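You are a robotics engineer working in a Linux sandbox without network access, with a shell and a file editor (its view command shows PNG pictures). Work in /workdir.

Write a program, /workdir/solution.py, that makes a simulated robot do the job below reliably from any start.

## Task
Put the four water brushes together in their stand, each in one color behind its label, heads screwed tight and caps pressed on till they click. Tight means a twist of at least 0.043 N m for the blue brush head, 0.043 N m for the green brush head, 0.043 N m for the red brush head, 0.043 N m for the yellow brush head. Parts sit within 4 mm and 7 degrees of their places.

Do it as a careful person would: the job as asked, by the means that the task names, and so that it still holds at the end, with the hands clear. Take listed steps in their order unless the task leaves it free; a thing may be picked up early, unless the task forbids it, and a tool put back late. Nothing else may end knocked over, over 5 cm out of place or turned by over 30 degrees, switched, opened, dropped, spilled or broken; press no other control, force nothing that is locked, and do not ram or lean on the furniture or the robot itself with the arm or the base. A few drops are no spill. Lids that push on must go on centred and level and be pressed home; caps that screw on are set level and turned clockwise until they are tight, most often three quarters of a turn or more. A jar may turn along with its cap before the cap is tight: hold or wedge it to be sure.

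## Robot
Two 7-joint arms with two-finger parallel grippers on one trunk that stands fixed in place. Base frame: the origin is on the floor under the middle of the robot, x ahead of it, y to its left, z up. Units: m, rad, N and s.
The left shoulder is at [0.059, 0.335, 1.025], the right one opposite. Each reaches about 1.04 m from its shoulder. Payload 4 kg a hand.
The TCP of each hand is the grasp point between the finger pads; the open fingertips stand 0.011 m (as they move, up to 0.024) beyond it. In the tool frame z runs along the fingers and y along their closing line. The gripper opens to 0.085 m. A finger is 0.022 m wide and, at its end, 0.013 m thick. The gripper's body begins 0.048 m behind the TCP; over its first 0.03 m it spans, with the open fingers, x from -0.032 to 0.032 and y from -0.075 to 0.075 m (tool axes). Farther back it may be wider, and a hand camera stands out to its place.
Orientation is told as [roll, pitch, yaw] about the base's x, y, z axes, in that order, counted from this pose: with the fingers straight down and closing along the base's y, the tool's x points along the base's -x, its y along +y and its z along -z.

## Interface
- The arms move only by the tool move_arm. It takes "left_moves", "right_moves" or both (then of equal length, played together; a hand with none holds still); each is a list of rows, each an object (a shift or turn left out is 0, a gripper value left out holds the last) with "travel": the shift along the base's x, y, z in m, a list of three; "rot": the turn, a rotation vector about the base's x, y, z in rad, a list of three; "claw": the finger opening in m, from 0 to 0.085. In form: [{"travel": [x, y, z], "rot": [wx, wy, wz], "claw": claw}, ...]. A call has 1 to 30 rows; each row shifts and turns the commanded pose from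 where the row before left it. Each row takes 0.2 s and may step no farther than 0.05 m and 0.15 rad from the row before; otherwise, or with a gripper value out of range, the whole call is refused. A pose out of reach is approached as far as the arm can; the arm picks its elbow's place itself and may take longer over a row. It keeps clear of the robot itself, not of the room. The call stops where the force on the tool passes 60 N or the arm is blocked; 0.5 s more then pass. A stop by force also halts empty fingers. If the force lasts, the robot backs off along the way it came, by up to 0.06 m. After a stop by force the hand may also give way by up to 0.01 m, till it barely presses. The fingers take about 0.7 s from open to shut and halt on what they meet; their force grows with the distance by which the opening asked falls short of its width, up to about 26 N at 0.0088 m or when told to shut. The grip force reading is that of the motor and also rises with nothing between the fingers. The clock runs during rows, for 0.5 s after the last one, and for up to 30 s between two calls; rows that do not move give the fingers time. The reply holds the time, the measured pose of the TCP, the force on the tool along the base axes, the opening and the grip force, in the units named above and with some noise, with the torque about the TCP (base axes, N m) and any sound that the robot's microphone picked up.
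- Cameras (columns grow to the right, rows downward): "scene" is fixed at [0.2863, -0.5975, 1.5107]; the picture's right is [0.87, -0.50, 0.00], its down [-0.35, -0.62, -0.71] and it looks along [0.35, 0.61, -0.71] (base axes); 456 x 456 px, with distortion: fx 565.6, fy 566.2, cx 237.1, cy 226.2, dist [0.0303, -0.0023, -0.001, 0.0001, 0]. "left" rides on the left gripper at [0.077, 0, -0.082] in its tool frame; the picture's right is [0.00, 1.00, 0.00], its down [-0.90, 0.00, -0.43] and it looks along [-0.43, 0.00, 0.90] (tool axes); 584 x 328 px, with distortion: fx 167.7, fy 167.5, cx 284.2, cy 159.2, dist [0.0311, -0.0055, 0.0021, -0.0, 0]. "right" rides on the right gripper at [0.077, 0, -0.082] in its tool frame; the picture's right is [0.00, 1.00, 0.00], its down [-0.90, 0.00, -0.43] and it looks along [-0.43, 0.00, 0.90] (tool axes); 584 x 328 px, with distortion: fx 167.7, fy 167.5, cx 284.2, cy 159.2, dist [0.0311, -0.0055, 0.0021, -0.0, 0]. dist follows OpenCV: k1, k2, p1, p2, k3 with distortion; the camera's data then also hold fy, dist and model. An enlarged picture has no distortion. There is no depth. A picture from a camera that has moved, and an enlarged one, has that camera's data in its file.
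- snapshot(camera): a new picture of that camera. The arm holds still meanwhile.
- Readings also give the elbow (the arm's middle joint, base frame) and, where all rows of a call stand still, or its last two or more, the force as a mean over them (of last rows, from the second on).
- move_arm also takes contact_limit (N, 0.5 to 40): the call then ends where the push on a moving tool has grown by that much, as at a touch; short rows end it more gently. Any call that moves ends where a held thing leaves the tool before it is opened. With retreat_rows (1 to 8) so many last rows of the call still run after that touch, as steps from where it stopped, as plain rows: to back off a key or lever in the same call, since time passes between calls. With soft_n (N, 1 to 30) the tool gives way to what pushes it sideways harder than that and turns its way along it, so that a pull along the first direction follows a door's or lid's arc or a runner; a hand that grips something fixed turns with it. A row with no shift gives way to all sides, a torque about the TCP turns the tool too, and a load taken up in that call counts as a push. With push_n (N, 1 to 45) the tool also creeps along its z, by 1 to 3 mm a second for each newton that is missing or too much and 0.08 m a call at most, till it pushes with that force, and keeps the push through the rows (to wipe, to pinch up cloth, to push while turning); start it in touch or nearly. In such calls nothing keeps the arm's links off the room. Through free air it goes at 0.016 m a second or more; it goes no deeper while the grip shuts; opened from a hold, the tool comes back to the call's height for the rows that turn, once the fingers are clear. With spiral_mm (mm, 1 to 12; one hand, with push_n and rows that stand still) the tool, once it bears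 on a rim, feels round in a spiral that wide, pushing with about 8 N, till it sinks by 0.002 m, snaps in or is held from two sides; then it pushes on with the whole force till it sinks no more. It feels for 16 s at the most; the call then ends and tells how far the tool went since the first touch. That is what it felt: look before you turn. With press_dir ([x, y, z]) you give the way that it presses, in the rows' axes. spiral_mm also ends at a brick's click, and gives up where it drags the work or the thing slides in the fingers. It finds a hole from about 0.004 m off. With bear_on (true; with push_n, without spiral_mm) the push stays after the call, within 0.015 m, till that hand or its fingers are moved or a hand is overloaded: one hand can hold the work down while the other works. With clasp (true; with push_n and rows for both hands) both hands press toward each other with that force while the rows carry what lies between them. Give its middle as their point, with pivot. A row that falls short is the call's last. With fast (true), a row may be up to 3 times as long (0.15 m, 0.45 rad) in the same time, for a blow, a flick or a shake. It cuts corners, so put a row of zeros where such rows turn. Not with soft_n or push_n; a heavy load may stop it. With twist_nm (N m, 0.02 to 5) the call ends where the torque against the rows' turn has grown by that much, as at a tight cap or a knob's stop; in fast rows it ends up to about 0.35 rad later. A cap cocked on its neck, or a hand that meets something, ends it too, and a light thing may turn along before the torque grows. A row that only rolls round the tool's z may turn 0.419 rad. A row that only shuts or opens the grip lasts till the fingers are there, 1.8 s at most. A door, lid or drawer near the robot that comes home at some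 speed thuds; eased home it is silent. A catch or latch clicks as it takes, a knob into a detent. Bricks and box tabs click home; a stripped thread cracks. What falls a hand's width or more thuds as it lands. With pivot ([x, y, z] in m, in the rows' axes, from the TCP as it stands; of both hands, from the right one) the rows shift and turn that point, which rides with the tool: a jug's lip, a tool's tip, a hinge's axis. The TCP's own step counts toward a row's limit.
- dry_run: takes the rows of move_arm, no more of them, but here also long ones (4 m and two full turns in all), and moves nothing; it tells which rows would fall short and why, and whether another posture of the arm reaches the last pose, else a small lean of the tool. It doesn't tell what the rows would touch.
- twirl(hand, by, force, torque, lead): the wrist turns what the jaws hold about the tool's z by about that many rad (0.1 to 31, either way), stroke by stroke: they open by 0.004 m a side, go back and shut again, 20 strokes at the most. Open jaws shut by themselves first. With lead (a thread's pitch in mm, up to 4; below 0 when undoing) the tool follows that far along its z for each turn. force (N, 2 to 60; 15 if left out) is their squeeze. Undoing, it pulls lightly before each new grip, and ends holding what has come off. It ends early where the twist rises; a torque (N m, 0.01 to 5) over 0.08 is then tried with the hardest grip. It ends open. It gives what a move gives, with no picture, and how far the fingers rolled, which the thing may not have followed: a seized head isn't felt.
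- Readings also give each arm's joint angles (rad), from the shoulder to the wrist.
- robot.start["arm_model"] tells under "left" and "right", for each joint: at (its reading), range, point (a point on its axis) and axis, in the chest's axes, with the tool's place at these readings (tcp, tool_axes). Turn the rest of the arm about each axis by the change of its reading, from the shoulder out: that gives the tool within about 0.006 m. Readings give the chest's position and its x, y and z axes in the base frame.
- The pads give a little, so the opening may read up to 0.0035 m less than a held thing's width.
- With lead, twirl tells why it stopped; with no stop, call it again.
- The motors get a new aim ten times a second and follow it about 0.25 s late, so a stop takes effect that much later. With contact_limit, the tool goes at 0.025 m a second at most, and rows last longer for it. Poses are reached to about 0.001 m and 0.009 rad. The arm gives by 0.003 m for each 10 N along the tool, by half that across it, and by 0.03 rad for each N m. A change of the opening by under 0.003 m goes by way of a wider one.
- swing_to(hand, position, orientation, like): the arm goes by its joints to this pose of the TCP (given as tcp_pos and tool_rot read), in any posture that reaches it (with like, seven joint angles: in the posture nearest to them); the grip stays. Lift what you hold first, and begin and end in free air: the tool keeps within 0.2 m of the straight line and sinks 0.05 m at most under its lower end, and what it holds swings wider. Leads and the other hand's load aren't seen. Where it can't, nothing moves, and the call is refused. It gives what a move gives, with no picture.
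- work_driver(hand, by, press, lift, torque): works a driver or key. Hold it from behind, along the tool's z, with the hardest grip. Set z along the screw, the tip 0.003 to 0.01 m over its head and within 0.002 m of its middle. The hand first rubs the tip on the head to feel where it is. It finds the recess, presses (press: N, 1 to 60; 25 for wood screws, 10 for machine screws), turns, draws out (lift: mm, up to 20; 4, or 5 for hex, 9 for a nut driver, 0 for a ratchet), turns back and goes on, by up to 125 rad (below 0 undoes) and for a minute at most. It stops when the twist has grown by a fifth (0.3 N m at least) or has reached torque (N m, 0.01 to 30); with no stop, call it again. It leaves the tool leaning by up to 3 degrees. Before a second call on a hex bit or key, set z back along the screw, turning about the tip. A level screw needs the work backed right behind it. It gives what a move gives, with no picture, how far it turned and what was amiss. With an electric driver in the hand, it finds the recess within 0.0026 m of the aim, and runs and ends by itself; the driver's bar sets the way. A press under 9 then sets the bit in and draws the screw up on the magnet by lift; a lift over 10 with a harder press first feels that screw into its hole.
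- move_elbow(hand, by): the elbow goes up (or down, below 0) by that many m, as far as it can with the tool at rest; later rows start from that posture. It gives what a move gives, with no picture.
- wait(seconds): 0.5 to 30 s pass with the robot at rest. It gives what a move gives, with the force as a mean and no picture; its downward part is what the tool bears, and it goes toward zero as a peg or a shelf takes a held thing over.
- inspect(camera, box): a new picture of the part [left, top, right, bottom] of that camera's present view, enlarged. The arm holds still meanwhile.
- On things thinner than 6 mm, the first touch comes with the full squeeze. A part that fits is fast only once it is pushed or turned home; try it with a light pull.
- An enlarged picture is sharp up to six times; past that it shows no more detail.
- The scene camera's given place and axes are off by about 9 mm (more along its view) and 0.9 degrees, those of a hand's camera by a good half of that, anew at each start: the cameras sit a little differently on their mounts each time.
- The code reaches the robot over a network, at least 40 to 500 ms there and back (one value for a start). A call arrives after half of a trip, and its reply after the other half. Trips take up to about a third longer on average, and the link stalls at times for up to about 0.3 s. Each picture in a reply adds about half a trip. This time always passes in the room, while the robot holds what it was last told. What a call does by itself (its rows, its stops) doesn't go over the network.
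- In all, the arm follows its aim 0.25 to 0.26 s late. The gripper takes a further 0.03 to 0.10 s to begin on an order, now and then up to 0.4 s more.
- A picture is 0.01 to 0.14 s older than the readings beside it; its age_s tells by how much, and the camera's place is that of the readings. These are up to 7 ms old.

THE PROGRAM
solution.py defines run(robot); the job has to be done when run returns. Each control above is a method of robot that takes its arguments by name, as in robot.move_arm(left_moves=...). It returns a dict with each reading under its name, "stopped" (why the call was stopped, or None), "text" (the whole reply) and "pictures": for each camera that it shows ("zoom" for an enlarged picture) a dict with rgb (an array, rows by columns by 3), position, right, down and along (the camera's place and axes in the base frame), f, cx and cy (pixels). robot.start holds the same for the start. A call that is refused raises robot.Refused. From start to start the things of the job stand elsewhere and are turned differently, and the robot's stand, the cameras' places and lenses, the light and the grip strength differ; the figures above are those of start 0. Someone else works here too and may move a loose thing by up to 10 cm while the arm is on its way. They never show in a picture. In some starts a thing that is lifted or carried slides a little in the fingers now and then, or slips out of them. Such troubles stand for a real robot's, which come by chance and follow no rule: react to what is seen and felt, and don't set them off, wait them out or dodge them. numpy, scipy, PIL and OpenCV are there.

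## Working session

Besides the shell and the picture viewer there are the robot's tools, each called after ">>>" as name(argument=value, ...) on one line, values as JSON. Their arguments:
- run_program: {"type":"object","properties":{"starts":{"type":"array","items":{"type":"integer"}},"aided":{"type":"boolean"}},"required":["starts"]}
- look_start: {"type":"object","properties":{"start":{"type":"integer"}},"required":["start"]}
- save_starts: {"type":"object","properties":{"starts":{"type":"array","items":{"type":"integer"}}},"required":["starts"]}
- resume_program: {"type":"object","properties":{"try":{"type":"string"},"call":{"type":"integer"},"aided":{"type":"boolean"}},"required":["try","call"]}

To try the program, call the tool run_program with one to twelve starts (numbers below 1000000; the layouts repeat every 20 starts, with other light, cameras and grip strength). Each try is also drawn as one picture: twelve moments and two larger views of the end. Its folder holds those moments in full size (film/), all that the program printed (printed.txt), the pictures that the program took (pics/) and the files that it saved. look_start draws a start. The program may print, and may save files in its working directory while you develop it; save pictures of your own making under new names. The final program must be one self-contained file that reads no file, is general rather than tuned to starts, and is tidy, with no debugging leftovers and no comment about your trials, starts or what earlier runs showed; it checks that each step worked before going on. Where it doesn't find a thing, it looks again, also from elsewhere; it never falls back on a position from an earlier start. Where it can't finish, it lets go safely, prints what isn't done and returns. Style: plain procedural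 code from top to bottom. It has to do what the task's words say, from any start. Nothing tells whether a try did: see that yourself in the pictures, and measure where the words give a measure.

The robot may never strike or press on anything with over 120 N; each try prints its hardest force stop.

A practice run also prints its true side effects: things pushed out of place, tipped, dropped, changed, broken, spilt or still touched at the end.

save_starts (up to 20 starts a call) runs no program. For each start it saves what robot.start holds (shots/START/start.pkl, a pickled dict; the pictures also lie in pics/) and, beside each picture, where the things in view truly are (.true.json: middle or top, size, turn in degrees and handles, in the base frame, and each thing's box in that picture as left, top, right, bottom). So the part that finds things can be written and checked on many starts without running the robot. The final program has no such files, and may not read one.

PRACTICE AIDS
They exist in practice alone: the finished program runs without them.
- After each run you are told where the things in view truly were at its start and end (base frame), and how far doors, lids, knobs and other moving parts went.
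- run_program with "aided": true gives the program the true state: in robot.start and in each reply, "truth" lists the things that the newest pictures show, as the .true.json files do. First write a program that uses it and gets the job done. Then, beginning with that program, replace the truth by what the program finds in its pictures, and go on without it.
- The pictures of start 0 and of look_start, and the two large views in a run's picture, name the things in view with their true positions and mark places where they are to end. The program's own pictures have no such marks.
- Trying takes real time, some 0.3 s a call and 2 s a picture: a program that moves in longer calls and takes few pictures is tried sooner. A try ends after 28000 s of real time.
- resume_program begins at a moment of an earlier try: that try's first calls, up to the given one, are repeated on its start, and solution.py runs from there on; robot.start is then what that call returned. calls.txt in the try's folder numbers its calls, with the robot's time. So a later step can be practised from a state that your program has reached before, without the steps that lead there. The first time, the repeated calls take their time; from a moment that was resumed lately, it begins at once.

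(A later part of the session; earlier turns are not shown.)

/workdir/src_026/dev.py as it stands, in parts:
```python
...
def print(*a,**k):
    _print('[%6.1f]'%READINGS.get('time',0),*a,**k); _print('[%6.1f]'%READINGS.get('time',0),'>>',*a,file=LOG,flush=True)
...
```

```bash
cd /workdir && cat land.py slips.py | head -70; grep -l "left the fingers" runs/0*/printed.txt | wc -l; grep -c "left the fingers" runs/0{18,19,2}*/printed.txt | grep -v ":0"; grep -h "no grip" runs/0{18,19,2}*/printed.txt | sort | uniq -c | head
```

```text
import sys; from plan_test import *
rng=np.random.default_rng(1); out=[]
for s in (1,4,12,7,5):
  for stage,kind in enumerate(S.KINDS):
    setup(s); c,R=S.SCENE['stand']
    bx=np.mean([S.middle_of(p)[0] for p in S.LOOSE])
    if hasattr(S,'leaflet_at'): S.SCENE['leaflet']=S.leaflet_at(np.array([bx+.135,c[1],.76]))
    S.LOOSE[:]=[p for p in S.LOOSE if S.KINDS.index(p['kind'])>stage]
    cols=list(S.COLOURS)
    for k,col in enumerate(cols): S.STACKED[col]=stage+(k>=2)
    n=0
    while n<int(sys.argv[1]):
        p=np.array([c[0]+rng.normal(0,.07),c[1]+rng.uniform(-.19,.19),.76+S.THICKNESS[kind]/2]); Q=S.turn(S.UP,rng.uniform(0,360))@S.turn(S.AHEAD,90)
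        part=dict(kind=kind,colour=cols[0],pose=(p-Q[:,2]*S.LENGTH[kind]/2,Q),floor=.76,score=1)
        b=S.part_balls(kind,part['pose']); loc=S.place(S.inverse(S.SCENE['stand']),b[:,:3])
        gap=(np.linalg.norm(np.maximum(abs(loc[:,:2])-[.125,.05],0),axis=1)-b[:,3]).min()
        if gap<0 or (b[:,0]+b[:,3]).max()>bx+.147 or p[0]<bx-.15: continue
        n+=1; t=time.time(); g=[S.choose_grip(h,part) is not None for h in S.SIDE]
        nd=any(g) or hasattr(S,'choose_push') and any(S.choose_push(h,part) is not None for h in S.SIDE)
        out.append((s,kind,p[0]-c[0],p[1]-c[1],gap,any(g),bool(nd),time.time()-t))
for kind in S.KINDS:
    for name,f in (('front',lambda o:o[2]<0 and abs(o[3])<.125),('ends',lambda o:abs(o[3])>=.125),('behind',lambda o:o[2]>0 and abs(o[3])<.125)):
        O=[o for o in out if o[1]==kind and f(o)]; print(kind,name,len(O),'grip',sum(o[5] for o in O),'grip or push',sum(o[6] for o in O))
print('slowest',max(o[7] for o in out))
import sys,glob,re
for r in sorted(sum([glob.glob('runs/'+a+'_*') for a in sys.argv[1:]],[])):
    try: L=open(r+'/log.txt').read().split('\n')
    except FileNotFoundError: continue
    for i,l in enumerate(L):
        m=re.search(r'>> (\w+) (\w+): it left the fingers',l)
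        if not m: continue
        p=[x for x in L[:i] if ' p [' in x][-1]; lift=[x for x in L[:i] if "'fetch']" in x and ' p [' in x][-1]
        st=[x for x in L[:i] if 'fit_stand' in x][-1]
        nxt=next((x for x in L[i:] if re.search(rf'^\s+\w+ {m[1]} mid.*true',x) and f'{m[2]} {m[1]}' in x),'')
        ok=next((x for x in L[i:] if f'=== OK {m[2]} {m[1]}' in x),'none')
        print(r[5:],l[:9],m[1],m[2],'lift',lift[:8],re.search(r'p (\[.*?\])',lift)[1],'at',re.search(r'p (\[.*?\])',p)[1],'stand',re.search(r'\], (\[.*?\])',st)[1],'\n      ',re.sub(r'.*score','score',nxt),ok[:9])
16
runs/018_start11/printed.txt:1
runs/018_start13/printed.txt:1
runs/018_start14/printed.txt:1
runs/018_start6/printed.txt:1
runs/019_start0/printed.txt:3
runs/019_start14/printed.txt:1
runs/019_start7/printed.txt:4
runs/020_start32/printed.txt:1
runs/020_start40/printed.txt:1
runs/022_start57/printed.txt:3
runs/023_start167/printed.txt:1
runs/026_start170/printed.txt:2
runs/026_start173/printed.txt:3
runs/026_start175/printed.txt:1
runs/026_start179/printed.txt:1
      1 [ 485.4] yellow barrel: the left hand finds no grip on it
      1 [ 530.0] yellow barrel: the left hand finds no grip on it
      1 [ 586.0] yellow barrel: the right hand finds no grip on it
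      1 [ 633.2] yellow barrel: the left hand finds no grip on it
```

```bash
cd /workdir && python slips.py 015 016 017 018 019 020 022 | cut -c1-200; grep -l "no grip" runs/0*/printed.txt; grep -l "choose_push" src*/*.py; cat plan_test.py | head -30
```

```text
015_start11 [ 131.9]  blue barrel lift [ 123.7] [0.6893 0.2425 0.825 ] at [ 0.7508 -0.0028  0.8941] stand [683.8, -1.6, 802.1] 
       score 0.71 true ([0.691, 0.26, 0.782], [0.776, 0.789], 90, 0.0) none
runs/018_start14/printed.txt
import sys,json,glob,time; sys.path.insert(0,'/workdir')
import solution as S, numpy as np
np.set_printoptions(precision=3,suppress=True,linewidth=200)
S.ROBOT['left shoulder']=np.array([.0609,.3353,1.025]); S.ROBOT['right shoulder']=np.array([.0583,-.3351,1.025])
S.peg_risk=lambda *a:0
def setup(s):
    T={}
    for f in glob.glob(f'/workdir/shots/{s}/pics/*.true.json'):
        for t in json.load(open(f))['things']: T[t['name']]=t
    st=T['water brush stand']; c=np.array([*st['centre'][:2],.802])
    S.SCENE.update({'table':.76,'stand':(c,S.turn(S.UP,st['yaw'])),'slots':dict(zip(S.COLOURS,S.SLOTS)),'tried grips':[]})
    leaflet = [(0.13 + 0.5 * z, y, z - .042) for y in np.linspace(-0.2, 0.2, 15) for z in np.linspace(0, 0.26, 10)]
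    S.SCENE['leaflet']=S.balls_at(c+leaflet,.03); S.STACKED.update(dict.fromkeys(S.COLOURS,0)); S.LOOSE.clear()
    for k in S.KINDS:
        for col in S.COLOURS:
            t=T.get(f'{col} brush {k}')
            if not t: continue
            if k=='barrel': R=S.turn(S.UP,0)@S.turn(S.AHEAD,90); p=np.array([*t['centre'][:2],.7825])-.045*R[:,2]
            else: R=np.eye(3); p=np.array([*t['centre'][:2],.768])
            S.LOOSE.append(dict(kind=k,colour=col,pose=(p,R),floor=.768))
    for h in S.SIDE:
        S.READINGS[h+'_tcp_pos']=[.46,.38*S.SIDE[h],.98]; S.READINGS[h+'_tool_rot']=[0,0,2.1*S.SIDE[h]]; S.READINGS[h+'_width']=.03; S.LOAD[h]=None
if __name__=='__main__':
  for s in map(int,sys.argv[1:]):
    setup(s); out=[]; t0=time.time()
    order=sorted(S.COLOURS,key=lambda c:-S.socket(c)[0][1])
    for k in S.KINDS:
        for col in order:
            h='left' if k=='barrel' else 'right'
            if (k,col) in S.LOOSE:Traceback (most recent call last):
  File "/workdir/slips.py", line 8, in <module>
    p=[x for x in L[:i] if ' p [' in x][-1]; lift=[x for x in L[:i] if "'fetch']" in x and ' p [' in x][-1]
                                                  ~~~~~~~~~~~~~~~~~~~~~~~~~~~~~~~~~~~~~~~~~~~~~~~~~~~~~^^^^
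IndexError: list index out of range
```

```bash
cd /workdir && ./build.sh d_task.py && sed -i "s/lift=\[x for x in L\[:i\] if \"'fetch'\]\" in x and ' p \[' in x\]\[-1\]/lift=([p]+[x for x in L[:i] if \"'fetch']\" in x and ' p [' in x])[-1]/; s/st=\[x for x in L\[:i\] if 'fit_stand' in x\]\[-1\]/st=(['], [?]']+[x for x in L[:i] if 'fit_stand' in x])[-1]/" slips.py && python slips.py 015 018 019 020 022 | cut -c1-200; timeout 500 python land.py 12
```

```text
015_start11 [ 131.9]  blue barrel lift [ 123.7] [0.6893 0.2425 0.825 ] at [ 0.7508 -0.0028  0.8941] stand [683.8, -1.6, 802.1] 
       score 0.71 true ([0.691, 0.26, 0.782], [0.776, 0.789], 90, 0.0) none
018_start11 [ 125.3]  blue barrel lift [ 125.3] [0.689  0.2423 0.8262] at [0.689  0.2423 0.8262] stand [683.6, -2.4, 802.3] 
       score 0.84 true ([0.688, 0.257, 0.782], [0.776, 0.789], 90, 0.0) [ 205.0] 
018_start13 [ 712.1]  blue head lift [ 468.8] [ 0.4629 -0.3093  0.8313] at [0.5626 0.1017 0.9335] stand [566.6, 1.2, 802.2] 
       score 0.65 true ([0.595, 0.169, 0.768], [0.756, 0.78], 92, -83.0) none
018_start14 [ 397.4]  yellow barrel lift [ 388.8] [0.5548 0.3676 0.8262] at [0.6052 0.2789 0.9352] stand [565.2, 8.7, 802.1] 
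       score 0.57 true ([0.847, 0.415, 0.768], [0.762, 0.775], 90, -170.0) none
018_start6 [1237.0]  red cap lift [1229.5] [ 0.5699 -0.3793  0.8402] at [ 0.5814 -0.2945  0.9725] stand [582.3, -59.8, 802.4] 
       score 0.81 true ([0.579, -0.331, 0.775], [0.766, 0.784], 90, -11.0) none
019_start0 [ 308.3]  red barrel lift [ 298.9] [0.7065 0.4096 0.8263] at [0.6713 0.3009 0.9015] stand [627.6, 60.7, 802.0] 
       score 0.71 true ([0.834, 0.431, 0.768], [0.762, 0.775], 90, -147.0) [ 566.4] 
019_start0 [ 448.4]  red barrel lift [ 442.9] [0.5923 0.3354 0.8239] at [0.6285 0.3368 0.8628] stand [628.5, 60.3, 802.0] 
       score 0.95 true ([0.614, 0.339, 0.774], [0.768, 0.781], 90, 53.0) [ 566.4] 
019_start0 [1597.2]  blue cap lift [1584.9] [ 0.6621 -0.3243  0.8388] at [ 0.6587 -0.1152  0.9733] stand [628.9, 61.4, 802.0] 
       score 0.82 true ([0.657, -0.149, 0.789], [0.768, 0.81], 0, 109.0) [1655.8] 
019_start14 [1142.4]  yellow head lift [1111.3] [ 0.5167 -0.3008  0.8308] at [ 0.567  -0.1062  0.9189] stand [563.8, 8.2, 801.9] 
       score 0.66 true ([0.558, -0.162, 0.776], [0.766, 0.785], 90, 177.0) [1354.2] 
019_start7 [ 190.2]  yellow barrel lift [ 184.0] [0.4316 0.2908 0.8253] at [0.4314 0.2916 0.8997] stand [465.4, -38.8, 802.2] 
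       score 0.80 true ([0.432, 0.307, 0.782], [0.776, 0.789], 90, 1.0) [ 243.2] 
019_start7 [ 455.1]  blue barrel lift [ 443.0] [0.4866 0.1804 0.825 ] at [0.5469 0.1199 0.9489] stand [466.0, -39.7, 802.2] 
       score 0.92 true ([0.69, 0.284, 0.768], [0.762, 0.775], 90, 56.0) [ 655.1] 
019_start7 [1388.1]  green cap lift [1385.8] [ 0.5194 -0.3363  0.8401] at [ 0.5193 -0.3363  0.8397] stand [466.1, -39.5, 802.2] 
       score 0.84 true ([0.52, -0.336, 0.789], [0.768, 0.81], 0, -106.0) [1508.5] 
019_start7 [1430.2]  green cap lift [1422.4] [ 0.5196 -0.3365  0.8399] at [ 0.5153 -0.2562  0.9731] stand [466.2, -38.7, 802.2] 
       score 0.80 true ([0.488, -0.299, 0.775], [0.767, 0.783], 90, 13.0) [1508.5] 
020_start32 [ 619.2]  green head lift [ 609.9] [ 0.5259 -0.4339  0.83  ] at [ 0.529  -0.4087  0.9223] stand [560.2, -45.5, 802.2] 
       score 0.79 true ([0.527, -0.405, 0.776], [0.766, 0.786], 90, -10.0) [ 830.8] 
020_start40 [ 903.3]  blue head lift [ 892.7] [ 0.5786 -0.2199  0.8299] at [ 0.6385 -0.0638  0.9191] stand [628.5, 61.3, 802.0] 
       score 0.71 true ([0.625, -0.08, 0.784], [0.76, 0.808], 0, -30.0) [1401.2] 
022_start57 [ 633.2]  green head lift [ 624.5] [ 0.5308 -0.292   0.8311] at [ 0.5642 -0.0835  0.9211] stand [597.8, 98.6, 802.1] 
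       score 0.71 true ([0.562, -0.163, 0.793], [0.768, 0.819], 0, -97.0) [ 823.5] 
022_start57 [1325.7]  red cap lift [1310.0] [ 0.605  -0.2205  0.8408] at [ 0.61   -0.033   0.9749] stand [596.9, 98.6, 802.1] 
       score 0.78 true ([0.648, -0.064, 0.775], [0.766, 0.783], 89, 9.0) [1488.1] 
022_start57 [1426.7]  red cap lift [1419.3] [ 0.5844 -0.1915  0.8251] at [ 0.5892 -0.1425  0.9769] stand [597.0, 99.1, 802.1] 
       score 0.73 true ([0.582, -0.189, 0.775], [0.767, 0.783], 90, 5.0) [1488.1] 
barrel front 14 grip 14 grip or push 14
barrel ends 39 grip 39 grip or push 39
barrel behind 7 grip 7 grip or push 7
head front 11 grip 11 grip or push 11
head ends 41 grip 39 grip or push 39
head behind 8 grip 7 grip or push 7
cap front 9 grip 9 grip or push 9
cap ends 39 grip 39 grip or push 39
cap behind 12 grip 11 grip or push 11
slowest 1.587425947189331
```

```bash
cd /workdir && ./build.sh d_task.py && rm -rf src_027 && cp -r src src_027 && cp solution.py final_027.py && python -m pyflakes solution.py 2>&1 | head; awk 'length>120' solution.py | wc -l; wc -l solution.py; grep -n "TRUTH\|pickle\|open(" solution.py; df -h /workdir | tail -1
```

```text
python3.13: No module named pyflakes
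0
1591 solution.py
/dev/vda        252G  6.5G   75G   8% /
```

>>> run_program(starts=[170,180,181,182,183,184,185,186,187,188,189,190], aided=false)

```text
start 170: the simulator could not run this start; take another

start 180: the simulator could not run this start; take another

start 181: the simulator could not run this start; take another

start 182: the simulator could not run this start; take another

start 183: the simulator could not run this start; take another

start 184: the simulator could not run this start; take another

start 185: the simulator could not run this start; take another

start 186: the simulator could not run this start; take another

start 187: the simulator could not run this start; take another

start 188: the simulator could not run this start; take another

start 189: the simulator could not run this start; take another

start 190: the simulator could not run this start; take another
```

```bash
cd /workdir; free -m; df -h /workdir /tmp | cat; ps -eo pid,user,rss,etime,cmd --sort=-rss | head -8 | cut -c1-160; ls -t runs | head -5; python -c "import solution; print('imports ok')"
```

```text
               total        used        free      shared  buff/cache   available
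Mem:            3987         391        3207          13         642        3595
Swap:              0           0           0
Filesystem      Size  Used Avail Use% Mounted on
/dev/vda        252G  6.5G   75G   8% /
/dev/vda        252G  6.5G   75G   8% /
  PID USER       RSS     ELAPSED CMD
    1 root     14580    05:48:33 /process_api --firecracker-init --addr 0.0.0.0:2024 --max-ws-buffer-size 32768 --block-local-connections --log-vsock-port 5002 
  948 agent     4916    05:47:46 bash /dev/fd/3
 5762 agent     4132       00:00 ps -eo pid,user,rss,etime,cmd --sort=-rss
 5764 agent     3336       00:00 cut -c1-160
 5763 agent     3260       00:00 head -8
 5755 agent     3096       00:00 bash /dev/fd/3
m18
m7
m11
m4
026_start170
imports ok
```

>>> run_program(starts=[191], aided=false)

```text
start 191: the program ran to its end; ended at 1714 s after 880 calls; force stops 0; side effects: none; picture: runs/028_start191/film.png
truly, at the start (base frame, m): water brush stand middle [0.683, -0.002, 0.781], turned -103.0 degrees; blue brush barrel middle [0.688, 0.257, 0.782], turned 0.0 degrees; green brush barrel middle [0.58, 0.257, 0.782], turned 0.0 degrees; red brush barrel middle [0.741, 0.368, 0.782], turned 0.0 degrees; yellow brush barrel middle [0.633, 0.367, 0.782], turned 0.0 degrees; blue brush head middle [0.628, -0.27, 0.792], turned -90.0 degrees; blue brush cap middle [0.718, -0.39, 0.789], turned -90.0 degrees; green brush head middle [0.628, -0.39, 0.793], turned -90.0 degrees; green brush cap middle [0.677, -0.251, 0.775], turned 65.0 degrees; red brush head middle [0.61, -0.212, 0.795], turned -21.0 degrees; red brush cap middle [0.718, -0.33, 0.789], turned -90.0 degrees; yellow brush head middle [0.628, -0.33, 0.794], turned -90.0 degrees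; yellow brush cap middle [0.715, -0.229, 0.789], turned -73.0 degrees; brush head board middle [0.678, -0.3, 0.771], turned -90.0 degrees; brush barrel board middle [0.661, 0.306, 0.768], turned -90.0 degrees
truly, at the end (base frame, m): water brush stand middle [0.683, -0.002, 0.781], turned -104.0 degrees; blue brush barrel middle [0.712, 0.084, 0.817], turned 74.0 degrees; green brush barrel middle [0.698, 0.025, 0.817], turned 74.0 degrees; red brush barrel middle [0.684, -0.033, 0.817], turned 74.0 degrees; yellow brush barrel middle [0.67, -0.091, 0.817], turned 74.0 degrees; blue brush head middle [0.712, 0.084, 0.878], turned -140.0 degrees; blue brush cap middle [0.712, 0.084, 0.897], turned -14.0 degrees; green brush head middle [0.698, 0.025, 0.88], turned -114.0 degrees; green brush cap middle [0.698, 0.025, 0.897], turned 31.0 degrees; red brush head middle [0.684, -0.033, 0.881], turned -76.0 degrees; red brush cap middle [0.684, -0.033, 0.897], turned 6.0 degrees; yellow brush head middle [0.67, -0.091, 0.881], turned -172.0 degrees; yellow brush cap middle [0.67, -0.091, 0.897], turned 73.0 degrees; brush barrel board middle [0.661, 0.306, 0.768], turned -90.0 degrees; brush head board middle [0.677, -0.299, 0.771], turned -90.0 degrees
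truly, parts that move: watercolour set lid turns from 0 (shut) to 184 (open) degrees: -0 at the start, -0 to -0 on the way, -0 at the end
yellow barrel: it left the fingers
All four brushes are together.
```

>>> run_program(starts=[170,192,193,194,195,196,197,198,199,200,201,202], aided=false)

```text
start 170: the program ran to its end; ended at 1413 s after 768 calls; force stops 0; side effects: none; picture: runs/029_start170/film.png
truly, at the start (base frame, m): water brush stand middle [0.594, -0.013, 0.781], turned -88.0 degrees; blue brush barrel middle [0.603, 0.246, 0.782], turned 3.0 degrees; green brush barrel middle [0.495, 0.24, 0.782], turned 3.0 degrees; red brush barrel middle [0.651, 0.359, 0.782], turned 3.0 degrees; yellow brush barrel middle [0.544, 0.353, 0.782], turned 3.0 degrees; blue brush head middle [0.528, -0.27, 0.792], turned -90.0 degrees; blue brush cap middle [0.633, -0.381, 0.789], turned -96.0 degrees; green brush head middle [0.528, -0.39, 0.793], turned -90.0 degrees; green brush cap middle [0.618, -0.27, 0.789], turned -90.0 degrees; red brush head middle [0.528, -0.21, 0.795], turned -90.0 degrees; red brush cap middle [0.617, -0.344, 0.789], turned -130.0 degrees; yellow brush head middle [0.528, -0.33, 0.794], turned -90.0 degrees; yellow brush cap middle [0.618, -0.21, 0.789], turned -90.0 degrees; brush barrel board middle [0.574, 0.294, 0.768], turned -87.0 degrees; water brush leaflet middle [0.822, 0.0, 0.895], turned -90.0 degrees; brush head board middle [0.578, -0.3, 0.771], turned -90.0 degrees
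truly, at the end (base frame, m): water brush stand middle [0.594, -0.013, 0.781], turned -88.0 degrees; blue brush barrel middle [0.599, 0.078, 0.817], turned 89.0 degrees; green brush barrel middle [0.601, 0.017, 0.817], turned 89.0 degrees; red brush barrel middle [0.603, -0.042, 0.817], turned 90.0 degrees; yellow brush barrel middle [0.605, -0.103, 0.817], turned 90.0 degrees; blue brush head middle [0.599, 0.078, 0.878], turned 0.0 degrees; blue brush cap middle [0.599, 0.078, 0.897], turned 26.0 degrees; green brush head middle [0.601, 0.017, 0.88], turned 129.0 degrees; green brush cap middle [0.601, 0.017, 0.897], turned 106.0 degrees; red brush head middle [0.603, -0.042, 0.881], turned 93.0 degrees; red brush cap middle [0.603, -0.042, 0.897], turned 132.0 degrees; yellow brush head middle [0.605, -0.103, 0.881], turned 39.0 degrees; yellow brush cap middle [0.605, -0.103, 0.897], turned 71.0 degrees; brush head board middle [0.578, -0.3, 0.771], turned -90.0 degrees; brush barrel board middle [0.574, 0.294, 0.768], turned -87.0 degrees; empty half pan middle [0.795, -0.485, 0.767], turned -108.0 degrees
truly, parts that move: watercolour set lid turns from 0 (shut) to 184 (open) degrees: -0 at the start, -0 to -0 on the way, -0 at the end
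All four brushes are together.

start 192: the program ran to its end; ended at 1288 s after 764 calls; force stops 0; side effects: none; picture: runs/029_start192/film.png
truly, at the start (base frame, m): water brush stand middle [0.56, -0.045, 0.781], turned -98.0 degrees; blue brush barrel middle [0.6, 0.214, 0.782], turned -3.0 degrees; green brush barrel middle [0.492, 0.22, 0.782], turned -3.0 degrees; red brush barrel middle [0.66, 0.321, 0.782], turned -3.0 degrees; yellow brush barrel middle [0.552, 0.327, 0.782], turned -3.0 degrees; blue brush head middle [0.538, -0.32, 0.792], turned 148.0 degrees; blue brush cap middle [0.613, -0.434, 0.789], turned -89.0 degrees; green brush head middle [0.523, -0.436, 0.793], turned -89.0 degrees; green brush cap middle [0.611, -0.314, 0.789], turned -89.0 degrees; red brush head middle [0.519, -0.256, 0.795], turned -89.0 degrees; red brush cap middle [0.612, -0.374, 0.789], turned -89.0 degrees; yellow brush head middle [0.522, -0.376, 0.794], turned -89.0 degrees; yellow brush cap middle [0.626, -0.247, 0.789], turned -143.0 degrees; brush head board middle [0.571, -0.345, 0.771], turned -89.0 degrees; brush barrel board middle [0.576, 0.264, 0.768], turned -93.0 degrees
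truly, at the end (base frame, m): water brush stand middle [0.56, -0.045, 0.781], turned -98.0 degrees; blue brush barrel middle [0.581, 0.043, 0.817], turned 79.0 degrees; green brush barrel middle [0.572, -0.017, 0.817], turned 79.0 degrees; red brush barrel middle [0.564, -0.076, 0.817], turned 79.0 degrees; yellow brush barrel middle [0.555, -0.136, 0.817], turned 79.0 degrees; blue brush head middle [0.581, 0.043, 0.878], turned -102.0 degrees; blue brush cap middle [0.581, 0.043, 0.897], turned 74.0 degrees; green brush head middle [0.572, -0.017, 0.88], turned 129.0 degrees; green brush cap middle [0.572, -0.017, 0.897], turned -167.0 degrees; red brush head middle [0.564, -0.076, 0.881], turned 94.0 degrees; red brush cap middle [0.564, -0.076, 0.897], turned -167.0 degrees; yellow brush head middle [0.555, -0.136, 0.881], turned 61.0 degrees; yellow brush cap middle [0.555, -0.136, 0.897], turned 31.0 degrees; brush head board middle [0.571, -0.345, 0.771], turned -89.0 degrees; brush barrel board middle [0.576, 0.264, 0.768], turned -93.0 degrees; empty half pan middle [0.795, -0.535, 0.767], turned -108.0 degrees
truly, parts that move: watercolour set lid turns from 0 (shut) to 184 (open) degrees: -0 at the start, -0 to -0 on the way, -0 at the end
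All four brushes are together.

start 193: the program ran to its end; ended at 1630 s after 875 calls; force stops 0; side effects: none; picture: runs/029_start193/film.png
truly, at the start (base frame, m): water brush stand middle [0.567, 0.002, 0.781], turned -89.0 degrees; blue brush barrel middle [0.563, 0.271, 0.782], turned 1.0 degrees; green brush barrel middle [0.455, 0.268, 0.782], turned 1.0 degrees; red brush barrel middle [0.615, 0.382, 0.782], turned 1.0 degrees; yellow brush barrel middle [0.507, 0.38, 0.782], turned 1.0 degrees; blue brush head middle [0.463, -0.31, 0.792], turned 101.0 degrees; blue brush cap middle [0.565, -0.42, 0.789], turned -92.0 degrees; green brush head middle [0.475, -0.417, 0.793], turned -92.0 degrees; green brush cap middle [0.568, -0.3, 0.789], turned -92.0 degrees; red brush head middle [0.48, -0.237, 0.795], turned -92.0 degrees; red brush cap middle [0.563, -0.344, 0.789], turned 11.0 degrees; yellow brush head middle [0.477, -0.357, 0.794], turned -92.0 degrees; yellow brush cap middle [0.57, -0.24, 0.789], turned -92.0 degrees; brush head board middle [0.527, -0.329, 0.771], turned -92.0 degrees; water brush leaflet middle [0.772, 0.0, 0.895], turned -90.0 degrees; brush barrel board middle [0.535, 0.319, 0.768], turned -89.0 degrees
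truly, at the end (base frame, m): water brush stand middle [0.567, 0.002, 0.781], turned -89.0 degrees; blue brush barrel middle [0.574, 0.092, 0.817], turned 88.0 degrees; green brush barrel middle [0.575, 0.032, 0.817], turned 89.0 degrees; red brush barrel middle [0.575, -0.029, 0.817], turned 88.0 degrees; yellow brush barrel middle [0.576, -0.089, 0.817], turned 90.0 degrees; blue brush head middle [0.574, 0.092, 0.878], turned -179.0 degrees; blue brush cap middle [0.574, 0.092, 0.897], turned -152.0 degrees; green brush head middle [0.575, 0.032, 0.88], turned -34.0 degrees; green brush cap middle [0.575, 0.032, 0.897], turned -171.0 degrees; red brush head middle [0.575, -0.029, 0.881], turned -49.0 degrees; red brush cap middle [0.575, -0.029, 0.897], turned -47.0 degrees; yellow brush head middle [0.576, -0.089, 0.881], turned 118.0 degrees; yellow brush cap middle [0.576, -0.089, 0.897], turned 69.0 degrees; brush head board middle [0.527, -0.329, 0.771], turned -91.0 degrees; brush barrel board middle [0.535, 0.319, 0.768], turned -89.0 degrees; empty half pan middle [0.745, -0.485, 0.767], turned -108.0 degrees
truly, parts that move: watercolour set lid turns from 0 (shut) to 184 (open) degrees: -0 at the start, -0 to -0 on the way, -0 at the end
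blue head: it left the fingers
blue head: it was laid down for a better grip
blue head: it needs another grip to be turned
All four brushes are together.

start 194: the program ran to its end; ended at 1351 s after 769 calls; force stops 0; side effects: none; picture: runs/029_start194/film.png
truly, at the start (base frame, m): water brush stand middle [0.564, 0.009, 0.781], turned -91.0 degrees; blue brush barrel middle [0.609, 0.272, 0.782], turned -1.0 degrees; green brush barrel middle [0.501, 0.273, 0.782], turned -1.0 degrees; red brush barrel middle [0.664, 0.382, 0.782], turned -1.0 degrees; yellow brush barrel middle [0.556, 0.383, 0.782], turned -1.0 degrees; blue brush head middle [0.53, -0.259, 0.792], turned -91.0 degrees; blue brush cap middle [0.617, -0.381, 0.789], turned -91.0 degrees; green brush head middle [0.527, -0.379, 0.793], turned -91.0 degrees; green brush cap middle [0.62, -0.261, 0.789], turned -91.0 degrees; red brush head middle [0.531, -0.199, 0.795], turned -91.0 degrees; red brush cap middle [0.618, -0.321, 0.789], turned -91.0 degrees; yellow brush head middle [0.516, -0.301, 0.794], turned 84.0 degrees; yellow brush cap middle [0.621, -0.201, 0.789], turned -91.0 degrees; brush head board middle [0.579, -0.29, 0.771], turned -91.0 degrees; brush barrel board middle [0.583, 0.321, 0.768], turned -91.0 degrees; water brush leaflet middle [0.822, 0.0, 0.895], turned -90.0 degrees
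truly, at the end (base frame, m): water brush stand middle [0.564, 0.009, 0.781], turned -91.0 degrees; blue brush barrel middle [0.574, 0.099, 0.817], turned 87.0 degrees; green brush barrel middle [0.573, 0.039, 0.817], turned 87.0 degrees; red brush barrel middle [0.571, -0.022, 0.817], turned 86.0 degrees; yellow brush barrel middle [0.571, -0.081, 0.817], turned 87.0 degrees; blue brush head middle [0.574, 0.099, 0.878], turned -5.0 degrees; blue brush cap middle [0.574, 0.099, 0.897], turned 37.0 degrees; green brush head middle [0.573, 0.039, 0.88], turned 116.0 degrees; green brush cap middle [0.573, 0.039, 0.897], turned 87.0 degrees; red brush head middle [0.571, -0.022, 0.881], turned 95.0 degrees; red brush cap middle [0.571, -0.022, 0.897], turned -171.0 degrees; yellow brush head middle [0.571, -0.081, 0.881], turned -90.0 degrees; yellow brush cap middle [0.571, -0.081, 0.897], turned 77.0 degrees; brush barrel board middle [0.583, 0.321, 0.768], turned -91.0 degrees; brush head board middle [0.579, -0.29, 0.771], turned -91.0 degrees; empty half pan middle [0.795, -0.485, 0.767], turned -108.0 degrees
truly, parts that move: watercolour set lid turns from 0 (shut) to 184 (open) degrees: -0 at the start, -0 to -0 on the way, -0 at the end
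All four brushes are together.

start 195: the program ran to its end; ended at 1595 s after 934 calls; force stops 0; side effects: none; picture: runs/029_start195/film.png
truly, at the start (base frame, m): water brush stand middle [0.659, -0.004, 0.781], turned -90.0 degrees; blue brush barrel middle [0.651, 0.266, 0.782], turned -4.0 degrees; green brush barrel middle [0.544, 0.274, 0.782], turned -4.0 degrees; red brush barrel middle [0.713, 0.372, 0.782], turned -4.0 degrees; yellow brush barrel middle [0.606, 0.38, 0.782], turned -4.0 degrees; blue brush head middle [0.573, -0.284, 0.792], turned -135.0 degrees; blue brush cap middle [0.663, -0.385, 0.789], turned -89.0 degrees; green brush head middle [0.583, -0.371, 0.793], turned -35.0 degrees; green brush cap middle [0.661, -0.265, 0.789], turned -89.0 degrees; red brush head middle [0.57, -0.207, 0.795], turned -89.0 degrees; red brush cap middle [0.662, -0.325, 0.789], turned -89.0 degrees; yellow brush head middle [0.572, -0.327, 0.794], turned -89.0 degrees; yellow brush cap middle [0.66, -0.205, 0.789], turned -89.0 degrees; brush head board middle [0.622, -0.296, 0.771], turned -89.0 degrees; brush barrel board middle [0.628, 0.317, 0.768], turned -94.0 degrees
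truly, at the end (base frame, m): water brush stand middle [0.659, -0.004, 0.781], turned -90.0 degrees; blue brush barrel middle [0.668, 0.086, 0.817], turned 88.0 degrees; green brush barrel middle [0.667, 0.026, 0.817], turned 87.0 degrees; red brush barrel middle [0.667, -0.034, 0.817], turned 87.0 degrees; yellow brush barrel middle [0.666, -0.094, 0.817], turned 87.0 degrees; blue brush head middle [0.668, 0.086, 0.878], turned -137.0 degrees; blue brush cap middle [0.668, 0.086, 0.897], turned 24.0 degrees; green brush head middle [0.667, 0.026, 0.88], turned -68.0 degrees; green brush cap middle [0.667, 0.026, 0.897], turned -59.0 degrees; red brush head middle [0.667, -0.034, 0.881], turned 84.0 degrees; red brush cap middle [0.667, -0.034, 0.897], turned -129.0 degrees; yellow brush head middle [0.666, -0.094, 0.881], turned 77.0 degrees; yellow brush cap middle [0.666, -0.094, 0.897], turned 159.0 degrees; brush barrel board middle [0.628, 0.317, 0.768], turned -94.0 degrees; brush head board middle [0.621, -0.296, 0.771], turned -89.0 degrees
truly, parts that move: watercolour set lid turns from 0 (shut) to 184 (open) degrees: -0 at the start, -0 to -0 on the way, -0 at the end
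red head: it is not to be made out between the fingers
red head: it is not to be made out between the fingers
red head: it is not to be made out between the fingers
red head: it was laid down for a better grip
All four brushes are together.

start 196: the program ran to its end; ended at 1712 s after 805 calls; force stops 0; side effects: none; picture: runs/029_start196/film.png
truly, at the start (base frame, m): water brush stand middle [0.612, -0.057, 0.781], turned -87.0 degrees; blue brush barrel middle [0.599, 0.211, 0.782], turned 0.0 degrees; green brush barrel middle [0.491, 0.211, 0.782], turned 0.0 degrees; red brush barrel middle [0.653, 0.321, 0.782], turned 0.0 degrees; yellow brush barrel middle [0.545, 0.321, 0.782], turned 0.0 degrees; blue brush head middle [0.528, -0.309, 0.792], turned -33.0 degrees; blue brush cap middle [0.618, -0.44, 0.789], turned -90.0 degrees; green brush head middle [0.528, -0.44, 0.793], turned -90.0 degrees; green brush cap middle [0.634, -0.303, 0.789], turned 56.0 degrees; red brush head middle [0.528, -0.26, 0.795], turned -90.0 degrees; red brush cap middle [0.628, -0.386, 0.789], turned -117.0 degrees; yellow brush head middle [0.528, -0.38, 0.794], turned -90.0 degrees; yellow brush cap middle [0.618, -0.26, 0.789], turned -90.0 degrees; brush barrel board middle [0.572, 0.26, 0.768], turned -90.0 degrees; brush head board middle [0.578, -0.35, 0.771], turned -90.0 degrees; water brush leaflet middle [0.822, -0.05, 0.895], turned -90.0 degrees
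truly, at the end (base frame, m): water brush stand middle [0.553, -0.027, 0.781], turned -94.0 degrees; blue brush barrel middle [0.566, 0.063, 0.817], turned 84.0 degrees; green brush barrel middle [0.562, 0.003, 0.817], turned 84.0 degrees; red brush barrel middle [0.558, -0.057, 0.817], turned 84.0 degrees; yellow brush barrel middle [0.555, -0.117, 0.817], turned 84.0 degrees; blue brush head middle [0.566, 0.063, 0.878], turned 149.0 degrees; blue brush cap middle [0.566, 0.063, 0.897], turned -173.0 degrees; green brush head middle [0.562, 0.003, 0.88], turned 127.0 degrees; green brush cap middle [0.562, 0.003, 0.897], turned -17.0 degrees; red brush head middle [0.558, -0.057, 0.881], turned 96.0 degrees; red brush cap middle [0.558, -0.057, 0.897], turned 149.0 degrees; yellow brush head middle [0.555, -0.117, 0.881], turned -156.0 degrees; yellow brush cap middle [0.555, -0.117, 0.897], turned 76.0 degrees; brush head board middle [0.578, -0.349, 0.771], turned -90.0 degrees; brush barrel board middle [0.572, 0.26, 0.768], turned -90.0 degrees; empty half pan middle [0.795, -0.535, 0.767], turned -108.0 degrees
truly, parts that move: watercolour set lid turns from 0 (shut) to 184 (open) degrees: -0 at the start, -0 to -0 on the way, -0 at the end
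All four brushes are together.

start 197: the program ran to its end; ended at 1464 s after 826 calls; force stops 0; side effects: none; picture: runs/029_start197/film.png
truly, at the start (base frame, m): water brush stand middle [0.597, 0.098, 0.781], turned -76.0 degrees; blue brush barrel middle [0.606, 0.358, 0.782], turned -3.0 degrees; green brush barrel middle [0.498, 0.363, 0.782], turned -3.0 degrees; red brush barrel middle [0.665, 0.465, 0.782], turned -3.0 degrees; yellow brush barrel middle [0.557, 0.47, 0.782], turned -3.0 degrees; blue brush head middle [0.528, -0.17, 0.792], turned -90.0 degrees; blue brush cap middle [0.618, -0.29, 0.789], turned -90.0 degrees; green brush head middle [0.528, -0.29, 0.793], turned -90.0 degrees; green brush cap middle [0.6, -0.16, 0.789], turned 51.0 degrees; red brush head middle [0.528, -0.11, 0.795], turned -90.0 degrees; red brush cap middle [0.608, -0.22, 0.789], turned -72.0 degrees; yellow brush head middle [0.528, -0.23, 0.794], turned -90.0 degrees; yellow brush cap middle [0.618, -0.11, 0.789], turned -90.0 degrees; brush barrel board middle [0.581, 0.408, 0.768], turned -93.0 degrees; brush head board middle [0.578, -0.2, 0.771], turned -90.0 degrees; water brush leaflet middle [0.822, 0.1, 0.895], turned -90.0 degrees
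truly, at the end (base frame, m): water brush stand middle [0.597, 0.099, 0.781], turned -76.0 degrees; blue brush barrel middle [0.583, 0.188, 0.817], turned 102.0 degrees; green brush barrel middle [0.598, 0.13, 0.817], turned 103.0 degrees; red brush barrel middle [0.613, 0.072, 0.817], turned 102.0 degrees; yellow brush barrel middle [0.627, 0.013, 0.817], turned 103.0 degrees; blue brush head middle [0.583, 0.188, 0.878], turned -120.0 degrees; blue brush cap middle [0.583, 0.188, 0.897], turned 14.0 degrees; green brush head middle [0.598, 0.13, 0.88], turned -127.0 degrees; green brush cap middle [0.598, 0.13, 0.897], turned 26.0 degrees; red brush head middle [0.613, 0.072, 0.881], turned 13.0 degrees; red brush cap middle [0.613, 0.072, 0.897], turned 33.0 degrees; yellow brush head middle [0.627, 0.013, 0.881], turned 164.0 degrees; yellow brush cap middle [0.627, 0.013, 0.897], turned 85.0 degrees; brush barrel board middle [0.581, 0.408, 0.768], turned -93.0 degrees; brush head board middle [0.578, -0.2, 0.771], turned -90.0 degrees; empty half pan middle [0.795, -0.385, 0.767], turned -108.0 degrees
truly, parts that move: watercolour set lid turns from 0 (shut) to 184 (open) degrees: -0 at the start, -0 to -0 on the way, -0 at the end
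All four brushes are together.

start 198: the program ran to its end; ended at 1544 s after 794 calls; force stops 0; side effects: none; picture: runs/029_start198/film.png
truly, at the start (base frame, m): water brush stand middle [0.559, -0.001, 0.781], turned 111.0 degrees; blue brush barrel middle [0.601, 0.253, 0.782], turned -1.0 degrees; green brush barrel middle [0.493, 0.254, 0.782], turned -1.0 degrees; red brush barrel middle [0.656, 0.362, 0.782], turned -1.0 degrees; yellow brush barrel middle [0.548, 0.364, 0.782], turned -1.0 degrees; blue brush head middle [0.528, -0.27, 0.792], turned -90.0 degrees; blue brush cap middle [0.618, -0.39, 0.789], turned -90.0 degrees; green brush head middle [0.514, -0.388, 0.793], turned -134.0 degrees; green brush cap middle [0.618, -0.27, 0.789], turned -90.0 degrees; red brush head middle [0.528, -0.21, 0.795], turned -90.0 degrees; red brush cap middle [0.602, -0.331, 0.789], turned -3.0 degrees; yellow brush head middle [0.528, -0.33, 0.794], turned -90.0 degrees; yellow brush cap middle [0.608, -0.195, 0.789], turned -66.0 degrees; brush head board middle [0.578, -0.3, 0.771], turned -90.0 degrees; brush barrel board middle [0.574, 0.302, 0.768], turned -91.0 degrees; water brush leaflet middle [0.822, 0.0, 0.895], turned -90.0 degrees
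truly, at the end (base frame, m): water brush stand middle [0.56, -0.001, 0.781], turned 111.0 degrees; blue brush barrel middle [0.584, -0.088, 0.817], turned 109.0 degrees; green brush barrel middle [0.563, -0.033, 0.817], turned 109.0 degrees; red brush barrel middle [0.541, 0.024, 0.817], turned 109.0 degrees; yellow brush barrel middle [0.52, 0.08, 0.817], turned 108.0 degrees; blue brush head middle [0.584, -0.088, 0.878], turned 49.0 degrees; blue brush cap middle [0.584, -0.088, 0.897], turned 70.0 degrees; green brush head middle [0.563, -0.033, 0.88], turned 154.0 degrees; green brush cap middle [0.563, -0.033, 0.897], turned -69.0 degrees; red brush head middle [0.541, 0.024, 0.881], turned 89.0 degrees; red brush cap middle [0.541, 0.024, 0.897], turned -82.0 degrees; yellow brush head middle [0.52, 0.08, 0.881], turned 177.0 degrees; yellow brush cap middle [0.52, 0.08, 0.897], turned -95.0 degrees; brush barrel board middle [0.574, 0.302, 0.768], turned -91.0 degrees; brush head board middle [0.578, -0.3, 0.771], turned -90.0 degrees; empty half pan middle [0.795, -0.485, 0.767], turned -108.0 degrees
truly, parts that move: watercolour set lid turns from 0 (shut) to 184 (open) degrees: -0 at the start, -0 to -0 on the way, -0 at the end
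All four brushes are together.

start 199: the program ran to its end; ended at 1552 s after 800 calls; force stops 0; side effects: none; picture: runs/029_start199/film.png
truly, at the start (base frame, m): water brush stand middle [0.513, -0.017, 0.781], turned -92.0 degrees; blue brush barrel middle [0.506, 0.233, 0.782], turned -1.0 degrees; green brush barrel middle [0.398, 0.235, 0.782], turned -1.0 degrees; red brush barrel middle [0.561, 0.343, 0.782], turned -1.0 degrees; yellow brush barrel middle [0.453, 0.344, 0.782], turned -1.0 degrees; blue brush head middle [0.407, -0.296, 0.792], turned 44.0 degrees; blue brush cap middle [0.503, -0.42, 0.789], turned -88.0 degrees; green brush head middle [0.431, -0.421, 0.793], turned -84.0 degrees; green brush cap middle [0.508, -0.292, 0.789], turned -84.0 degrees; red brush head middle [0.412, -0.242, 0.795], turned -84.0 degrees; red brush cap middle [0.514, -0.352, 0.789], turned -84.0 degrees; yellow brush head middle [0.425, -0.361, 0.794], turned -84.0 degrees; yellow brush cap middle [0.502, -0.233, 0.789], turned -84.0 degrees; water brush leaflet middle [0.722, 0.0, 0.895], turned -90.0 degrees; brush head board middle [0.471, -0.326, 0.771], turned -84.0 degrees; brush barrel board middle [0.479, 0.283, 0.768], turned -91.0 degrees
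truly, at the end (base frame, m): water brush stand middle [0.514, -0.016, 0.781], turned -92.0 degrees; blue brush barrel middle [0.525, 0.073, 0.817], turned 86.0 degrees; green brush barrel middle [0.523, 0.013, 0.817], turned 85.0 degrees; red brush barrel middle [0.521, -0.046, 0.817], turned 86.0 degrees; yellow brush barrel middle [0.519, -0.106, 0.817], turned 86.0 degrees; blue brush head middle [0.525, 0.073, 0.878], turned 154.0 degrees; blue brush cap middle [0.525, 0.073, 0.897], turned -156.0 degrees; green brush head middle [0.523, 0.013, 0.88], turned 171.0 degrees; green brush cap middle [0.523, 0.013, 0.897], turned -15.0 degrees; red brush head middle [0.521, -0.046, 0.881], turned -38.0 degrees; red brush cap middle [0.521, -0.046, 0.897], turned -97.0 degrees; yellow brush head middle [0.519, -0.106, 0.881], turned -30.0 degrees; yellow brush cap middle [0.519, -0.106, 0.897], turned 74.0 degrees; brush head board middle [0.47, -0.325, 0.771], turned -84.0 degrees; brush barrel board middle [0.479, 0.283, 0.768], turned -91.0 degrees; empty half pan middle [0.695, -0.485, 0.767], turned -108.0 degrees
truly, parts that move: watercolour set lid turns from 0 (shut) to 184 (open) degrees: -0 at the start, -0 to -0 on the way, -0 at the end
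All four brushes are together.

start 200: the program ran to its end; ended at 1610 s after 847 calls; force stops 0; side effects: none; picture: runs/029_start200/film.png
truly, at the start (base frame, m): water brush stand middle [0.628, 0.061, 0.781], turned 107.0 degrees; blue brush barrel middle [0.649, 0.319, 0.782], turned -3.0 degrees; green brush barrel middle [0.541, 0.324, 0.782], turned -3.0 degrees; red brush barrel middle [0.708, 0.426, 0.782], turned -3.0 degrees; yellow brush barrel middle [0.6, 0.431, 0.782], turned -3.0 degrees; blue brush head middle [0.578, -0.22, 0.792], turned -90.0 degrees; blue brush cap middle [0.663, -0.324, 0.789], turned 8.0 degrees; green brush head middle [0.578, -0.34, 0.793], turned -90.0 degrees; green brush cap middle [0.668, -0.22, 0.789], turned -90.0 degrees; red brush head middle [0.578, -0.16, 0.795], turned -90.0 degrees; red brush cap middle [0.668, -0.28, 0.789], turned -90.0 degrees; yellow brush head middle [0.584, -0.296, 0.794], turned -77.0 degrees; yellow brush cap middle [0.668, -0.16, 0.789], turned -90.0 degrees; brush head board middle [0.628, -0.25, 0.771], turned -90.0 degrees; brush barrel board middle [0.624, 0.369, 0.768], turned -93.0 degrees
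truly, at the end (base frame, m): water brush stand middle [0.628, 0.061, 0.781], turned 107.0 degrees; blue brush barrel middle [0.647, -0.027, 0.817], turned 104.0 degrees; green brush barrel middle [0.63, 0.03, 0.817], turned 105.0 degrees; red brush barrel middle [0.612, 0.088, 0.817], turned 105.0 degrees; yellow brush barrel middle [0.595, 0.145, 0.817], turned 104.0 degrees; blue brush head middle [0.647, -0.027, 0.878], turned 144.0 degrees; blue brush cap middle [0.647, -0.027, 0.897], turned -166.0 degrees; green brush head middle [0.63, 0.03, 0.88], turned -45.0 degrees; green brush cap middle [0.63, 0.03, 0.897], turned 72.0 degrees; red brush head middle [0.612, 0.088, 0.881], turned -28.0 degrees; red brush cap middle [0.612, 0.088, 0.897], turned -43.0 degrees; yellow brush head middle [0.595, 0.145, 0.881], turned -102.0 degrees; yellow brush cap middle [0.595, 0.145, 0.897], turned 23.0 degrees; brush barrel board middle [0.624, 0.369, 0.768], turned -93.0 degrees; brush head board middle [0.628, -0.25, 0.771], turned -90.0 degrees; empty half pan middle [0.845, -0.435, 0.767], turned -108.0 degrees
truly, parts that move: watercolour set lid turns from 0 (shut) to 184 (open) degrees: -0 at the start, -0 to -0 on the way, -0 at the end
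green cap: it left the fingers
green cap: it was laid down for a better grip
All four brushes are together.

start 201: the program ran to its end; ended at 1410 s after 786 calls; force stops 0; side effects: none; picture: runs/029_start201/film.png
truly, at the start (base frame, m): water brush stand middle [0.625, -0.061, 0.781], turned -95.0 degrees; blue brush barrel middle [0.603, 0.182, 0.782], turned -2.0 degrees; green brush barrel middle [0.495, 0.187, 0.782], turned -2.0 degrees; red brush barrel middle [0.662, 0.29, 0.782], turned -2.0 degrees; yellow brush barrel middle [0.554, 0.294, 0.782], turned -2.0 degrees; blue brush head middle [0.514, -0.341, 0.792], turned 70.0 degrees; blue brush cap middle [0.594, -0.455, 0.789], turned -18.0 degrees; green brush head middle [0.522, -0.452, 0.793], turned -90.0 degrees; green brush cap middle [0.613, -0.332, 0.789], turned -90.0 degrees; red brush head middle [0.523, -0.272, 0.795], turned -90.0 degrees; red brush cap middle [0.612, -0.392, 0.789], turned -90.0 degrees; yellow brush head middle [0.522, -0.392, 0.794], turned -90.0 degrees; yellow brush cap middle [0.613, -0.272, 0.789], turned -90.0 degrees; brush barrel board middle [0.578, 0.232, 0.768], turned -92.0 degrees; brush head board middle [0.572, -0.362, 0.771], turned -90.0 degrees; water brush leaflet middle [0.822, -0.05, 0.895], turned -90.0 degrees
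truly, at the end (base frame, m): water brush stand middle [0.625, -0.061, 0.781], turned -95.0 degrees; blue brush barrel middle [0.64, 0.028, 0.817], turned 83.0 degrees; green brush barrel middle [0.635, -0.032, 0.817], turned 83.0 degrees; red brush barrel middle [0.63, -0.092, 0.817], turned 83.0 degrees; yellow brush barrel middle [0.625, -0.151, 0.817], turned 83.0 degrees; blue brush head middle [0.64, 0.028, 0.878], turned -85.0 degrees; blue brush cap middle [0.64, 0.028, 0.897], turned 106.0 degrees; green brush head middle [0.635, -0.032, 0.88], turned -37.0 degrees; green brush cap middle [0.635, -0.032, 0.897], turned 85.0 degrees; red brush head middle [0.63, -0.092, 0.881], turned 93.0 degrees; red brush cap middle [0.63, -0.092, 0.897], turned -166.0 degrees; yellow brush head middle [0.625, -0.151, 0.881], turned 54.0 degrees; yellow brush cap middle [0.625, -0.151, 0.897], turned 65.0 degrees; brush head board middle [0.572, -0.362, 0.771], turned -90.0 degrees; brush barrel board middle [0.578, 0.232, 0.768], turned -92.0 degrees; empty half pan middle [0.795, -0.535, 0.767], turned -108.0 degrees
truly, parts that move: watercolour set lid turns from 0 (shut) to 184 (open) degrees: -0 at the start, -0 to -0 on the way, -0 at the end
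All four brushes are together.

start 202: the program ran to its end; ended at 1476 s after 776 calls; force stops 0; side effects: none; picture: runs/029_start202/film.png
truly, at the start (base frame, m): water brush stand middle [0.556, 0.04, 0.781], turned -93.0 degrees; blue brush barrel middle [0.604, 0.302, 0.782], turned 1.0 degrees; green brush barrel middle [0.496, 0.3, 0.782], turned 1.0 degrees; red brush barrel middle [0.656, 0.413, 0.782], turned 1.0 degrees; yellow brush barrel middle [0.548, 0.411, 0.782], turned 1.0 degrees; blue brush head middle [0.529, -0.229, 0.792], turned -90.0 degrees; blue brush cap middle [0.603, -0.352, 0.789], turned 134.0 degrees; green brush head middle [0.528, -0.349, 0.793], turned -90.0 degrees; green brush cap middle [0.602, -0.245, 0.789], turned 155.0 degrees; red brush head middle [0.529, -0.169, 0.795], turned -90.0 degrees; red brush cap middle [0.619, -0.29, 0.789], turned -90.0 degrees; yellow brush head middle [0.517, -0.306, 0.794], turned -78.0 degrees; yellow brush cap middle [0.619, -0.17, 0.789], turned -90.0 degrees; brush head board middle [0.579, -0.26, 0.771], turned -90.0 degrees; brush barrel board middle [0.576, 0.35, 0.768], turned -89.0 degrees
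truly, at the end (base frame, m): water brush stand middle [0.556, 0.041, 0.781], turned -93.0 degrees; blue brush barrel middle [0.569, 0.13, 0.817], turned 84.0 degrees; green brush barrel middle [0.566, 0.07, 0.817], turned 85.0 degrees; red brush barrel middle [0.562, 0.01, 0.817], turned 86.0 degrees; yellow brush barrel middle [0.559, -0.05, 0.817], turned 85.0 degrees; blue brush head middle [0.569, 0.13, 0.878], turned -6.0 degrees; blue brush cap middle [0.569, 0.13, 0.897], turned -89.0 degrees; green brush head middle [0.566, 0.07, 0.88], turned -36.0 degrees; green brush cap middle [0.566, 0.07, 0.897], turned -17.0 degrees; red brush head middle [0.562, 0.01, 0.881], turned 75.0 degrees; red brush cap middle [0.562, 0.01, 0.897], turned -162.0 degrees; yellow brush head middle [0.559, -0.05, 0.881], turned 64.0 degrees; yellow brush cap middle [0.559, -0.05, 0.897], turned 67.0 degrees; brush barrel board middle [0.576, 0.35, 0.768], turned -89.0 degrees; brush head board middle [0.578, -0.26, 0.771], turned -90.0 degrees; empty half pan middle [0.795, -0.435, 0.767], turned -108.0 degrees
truly, parts that move: watercolour set lid turns from 0 (shut) to 184 (open) degrees: -0 at the start, -0 to -0 on the way, -0 at the end
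All four brushes are together.
```

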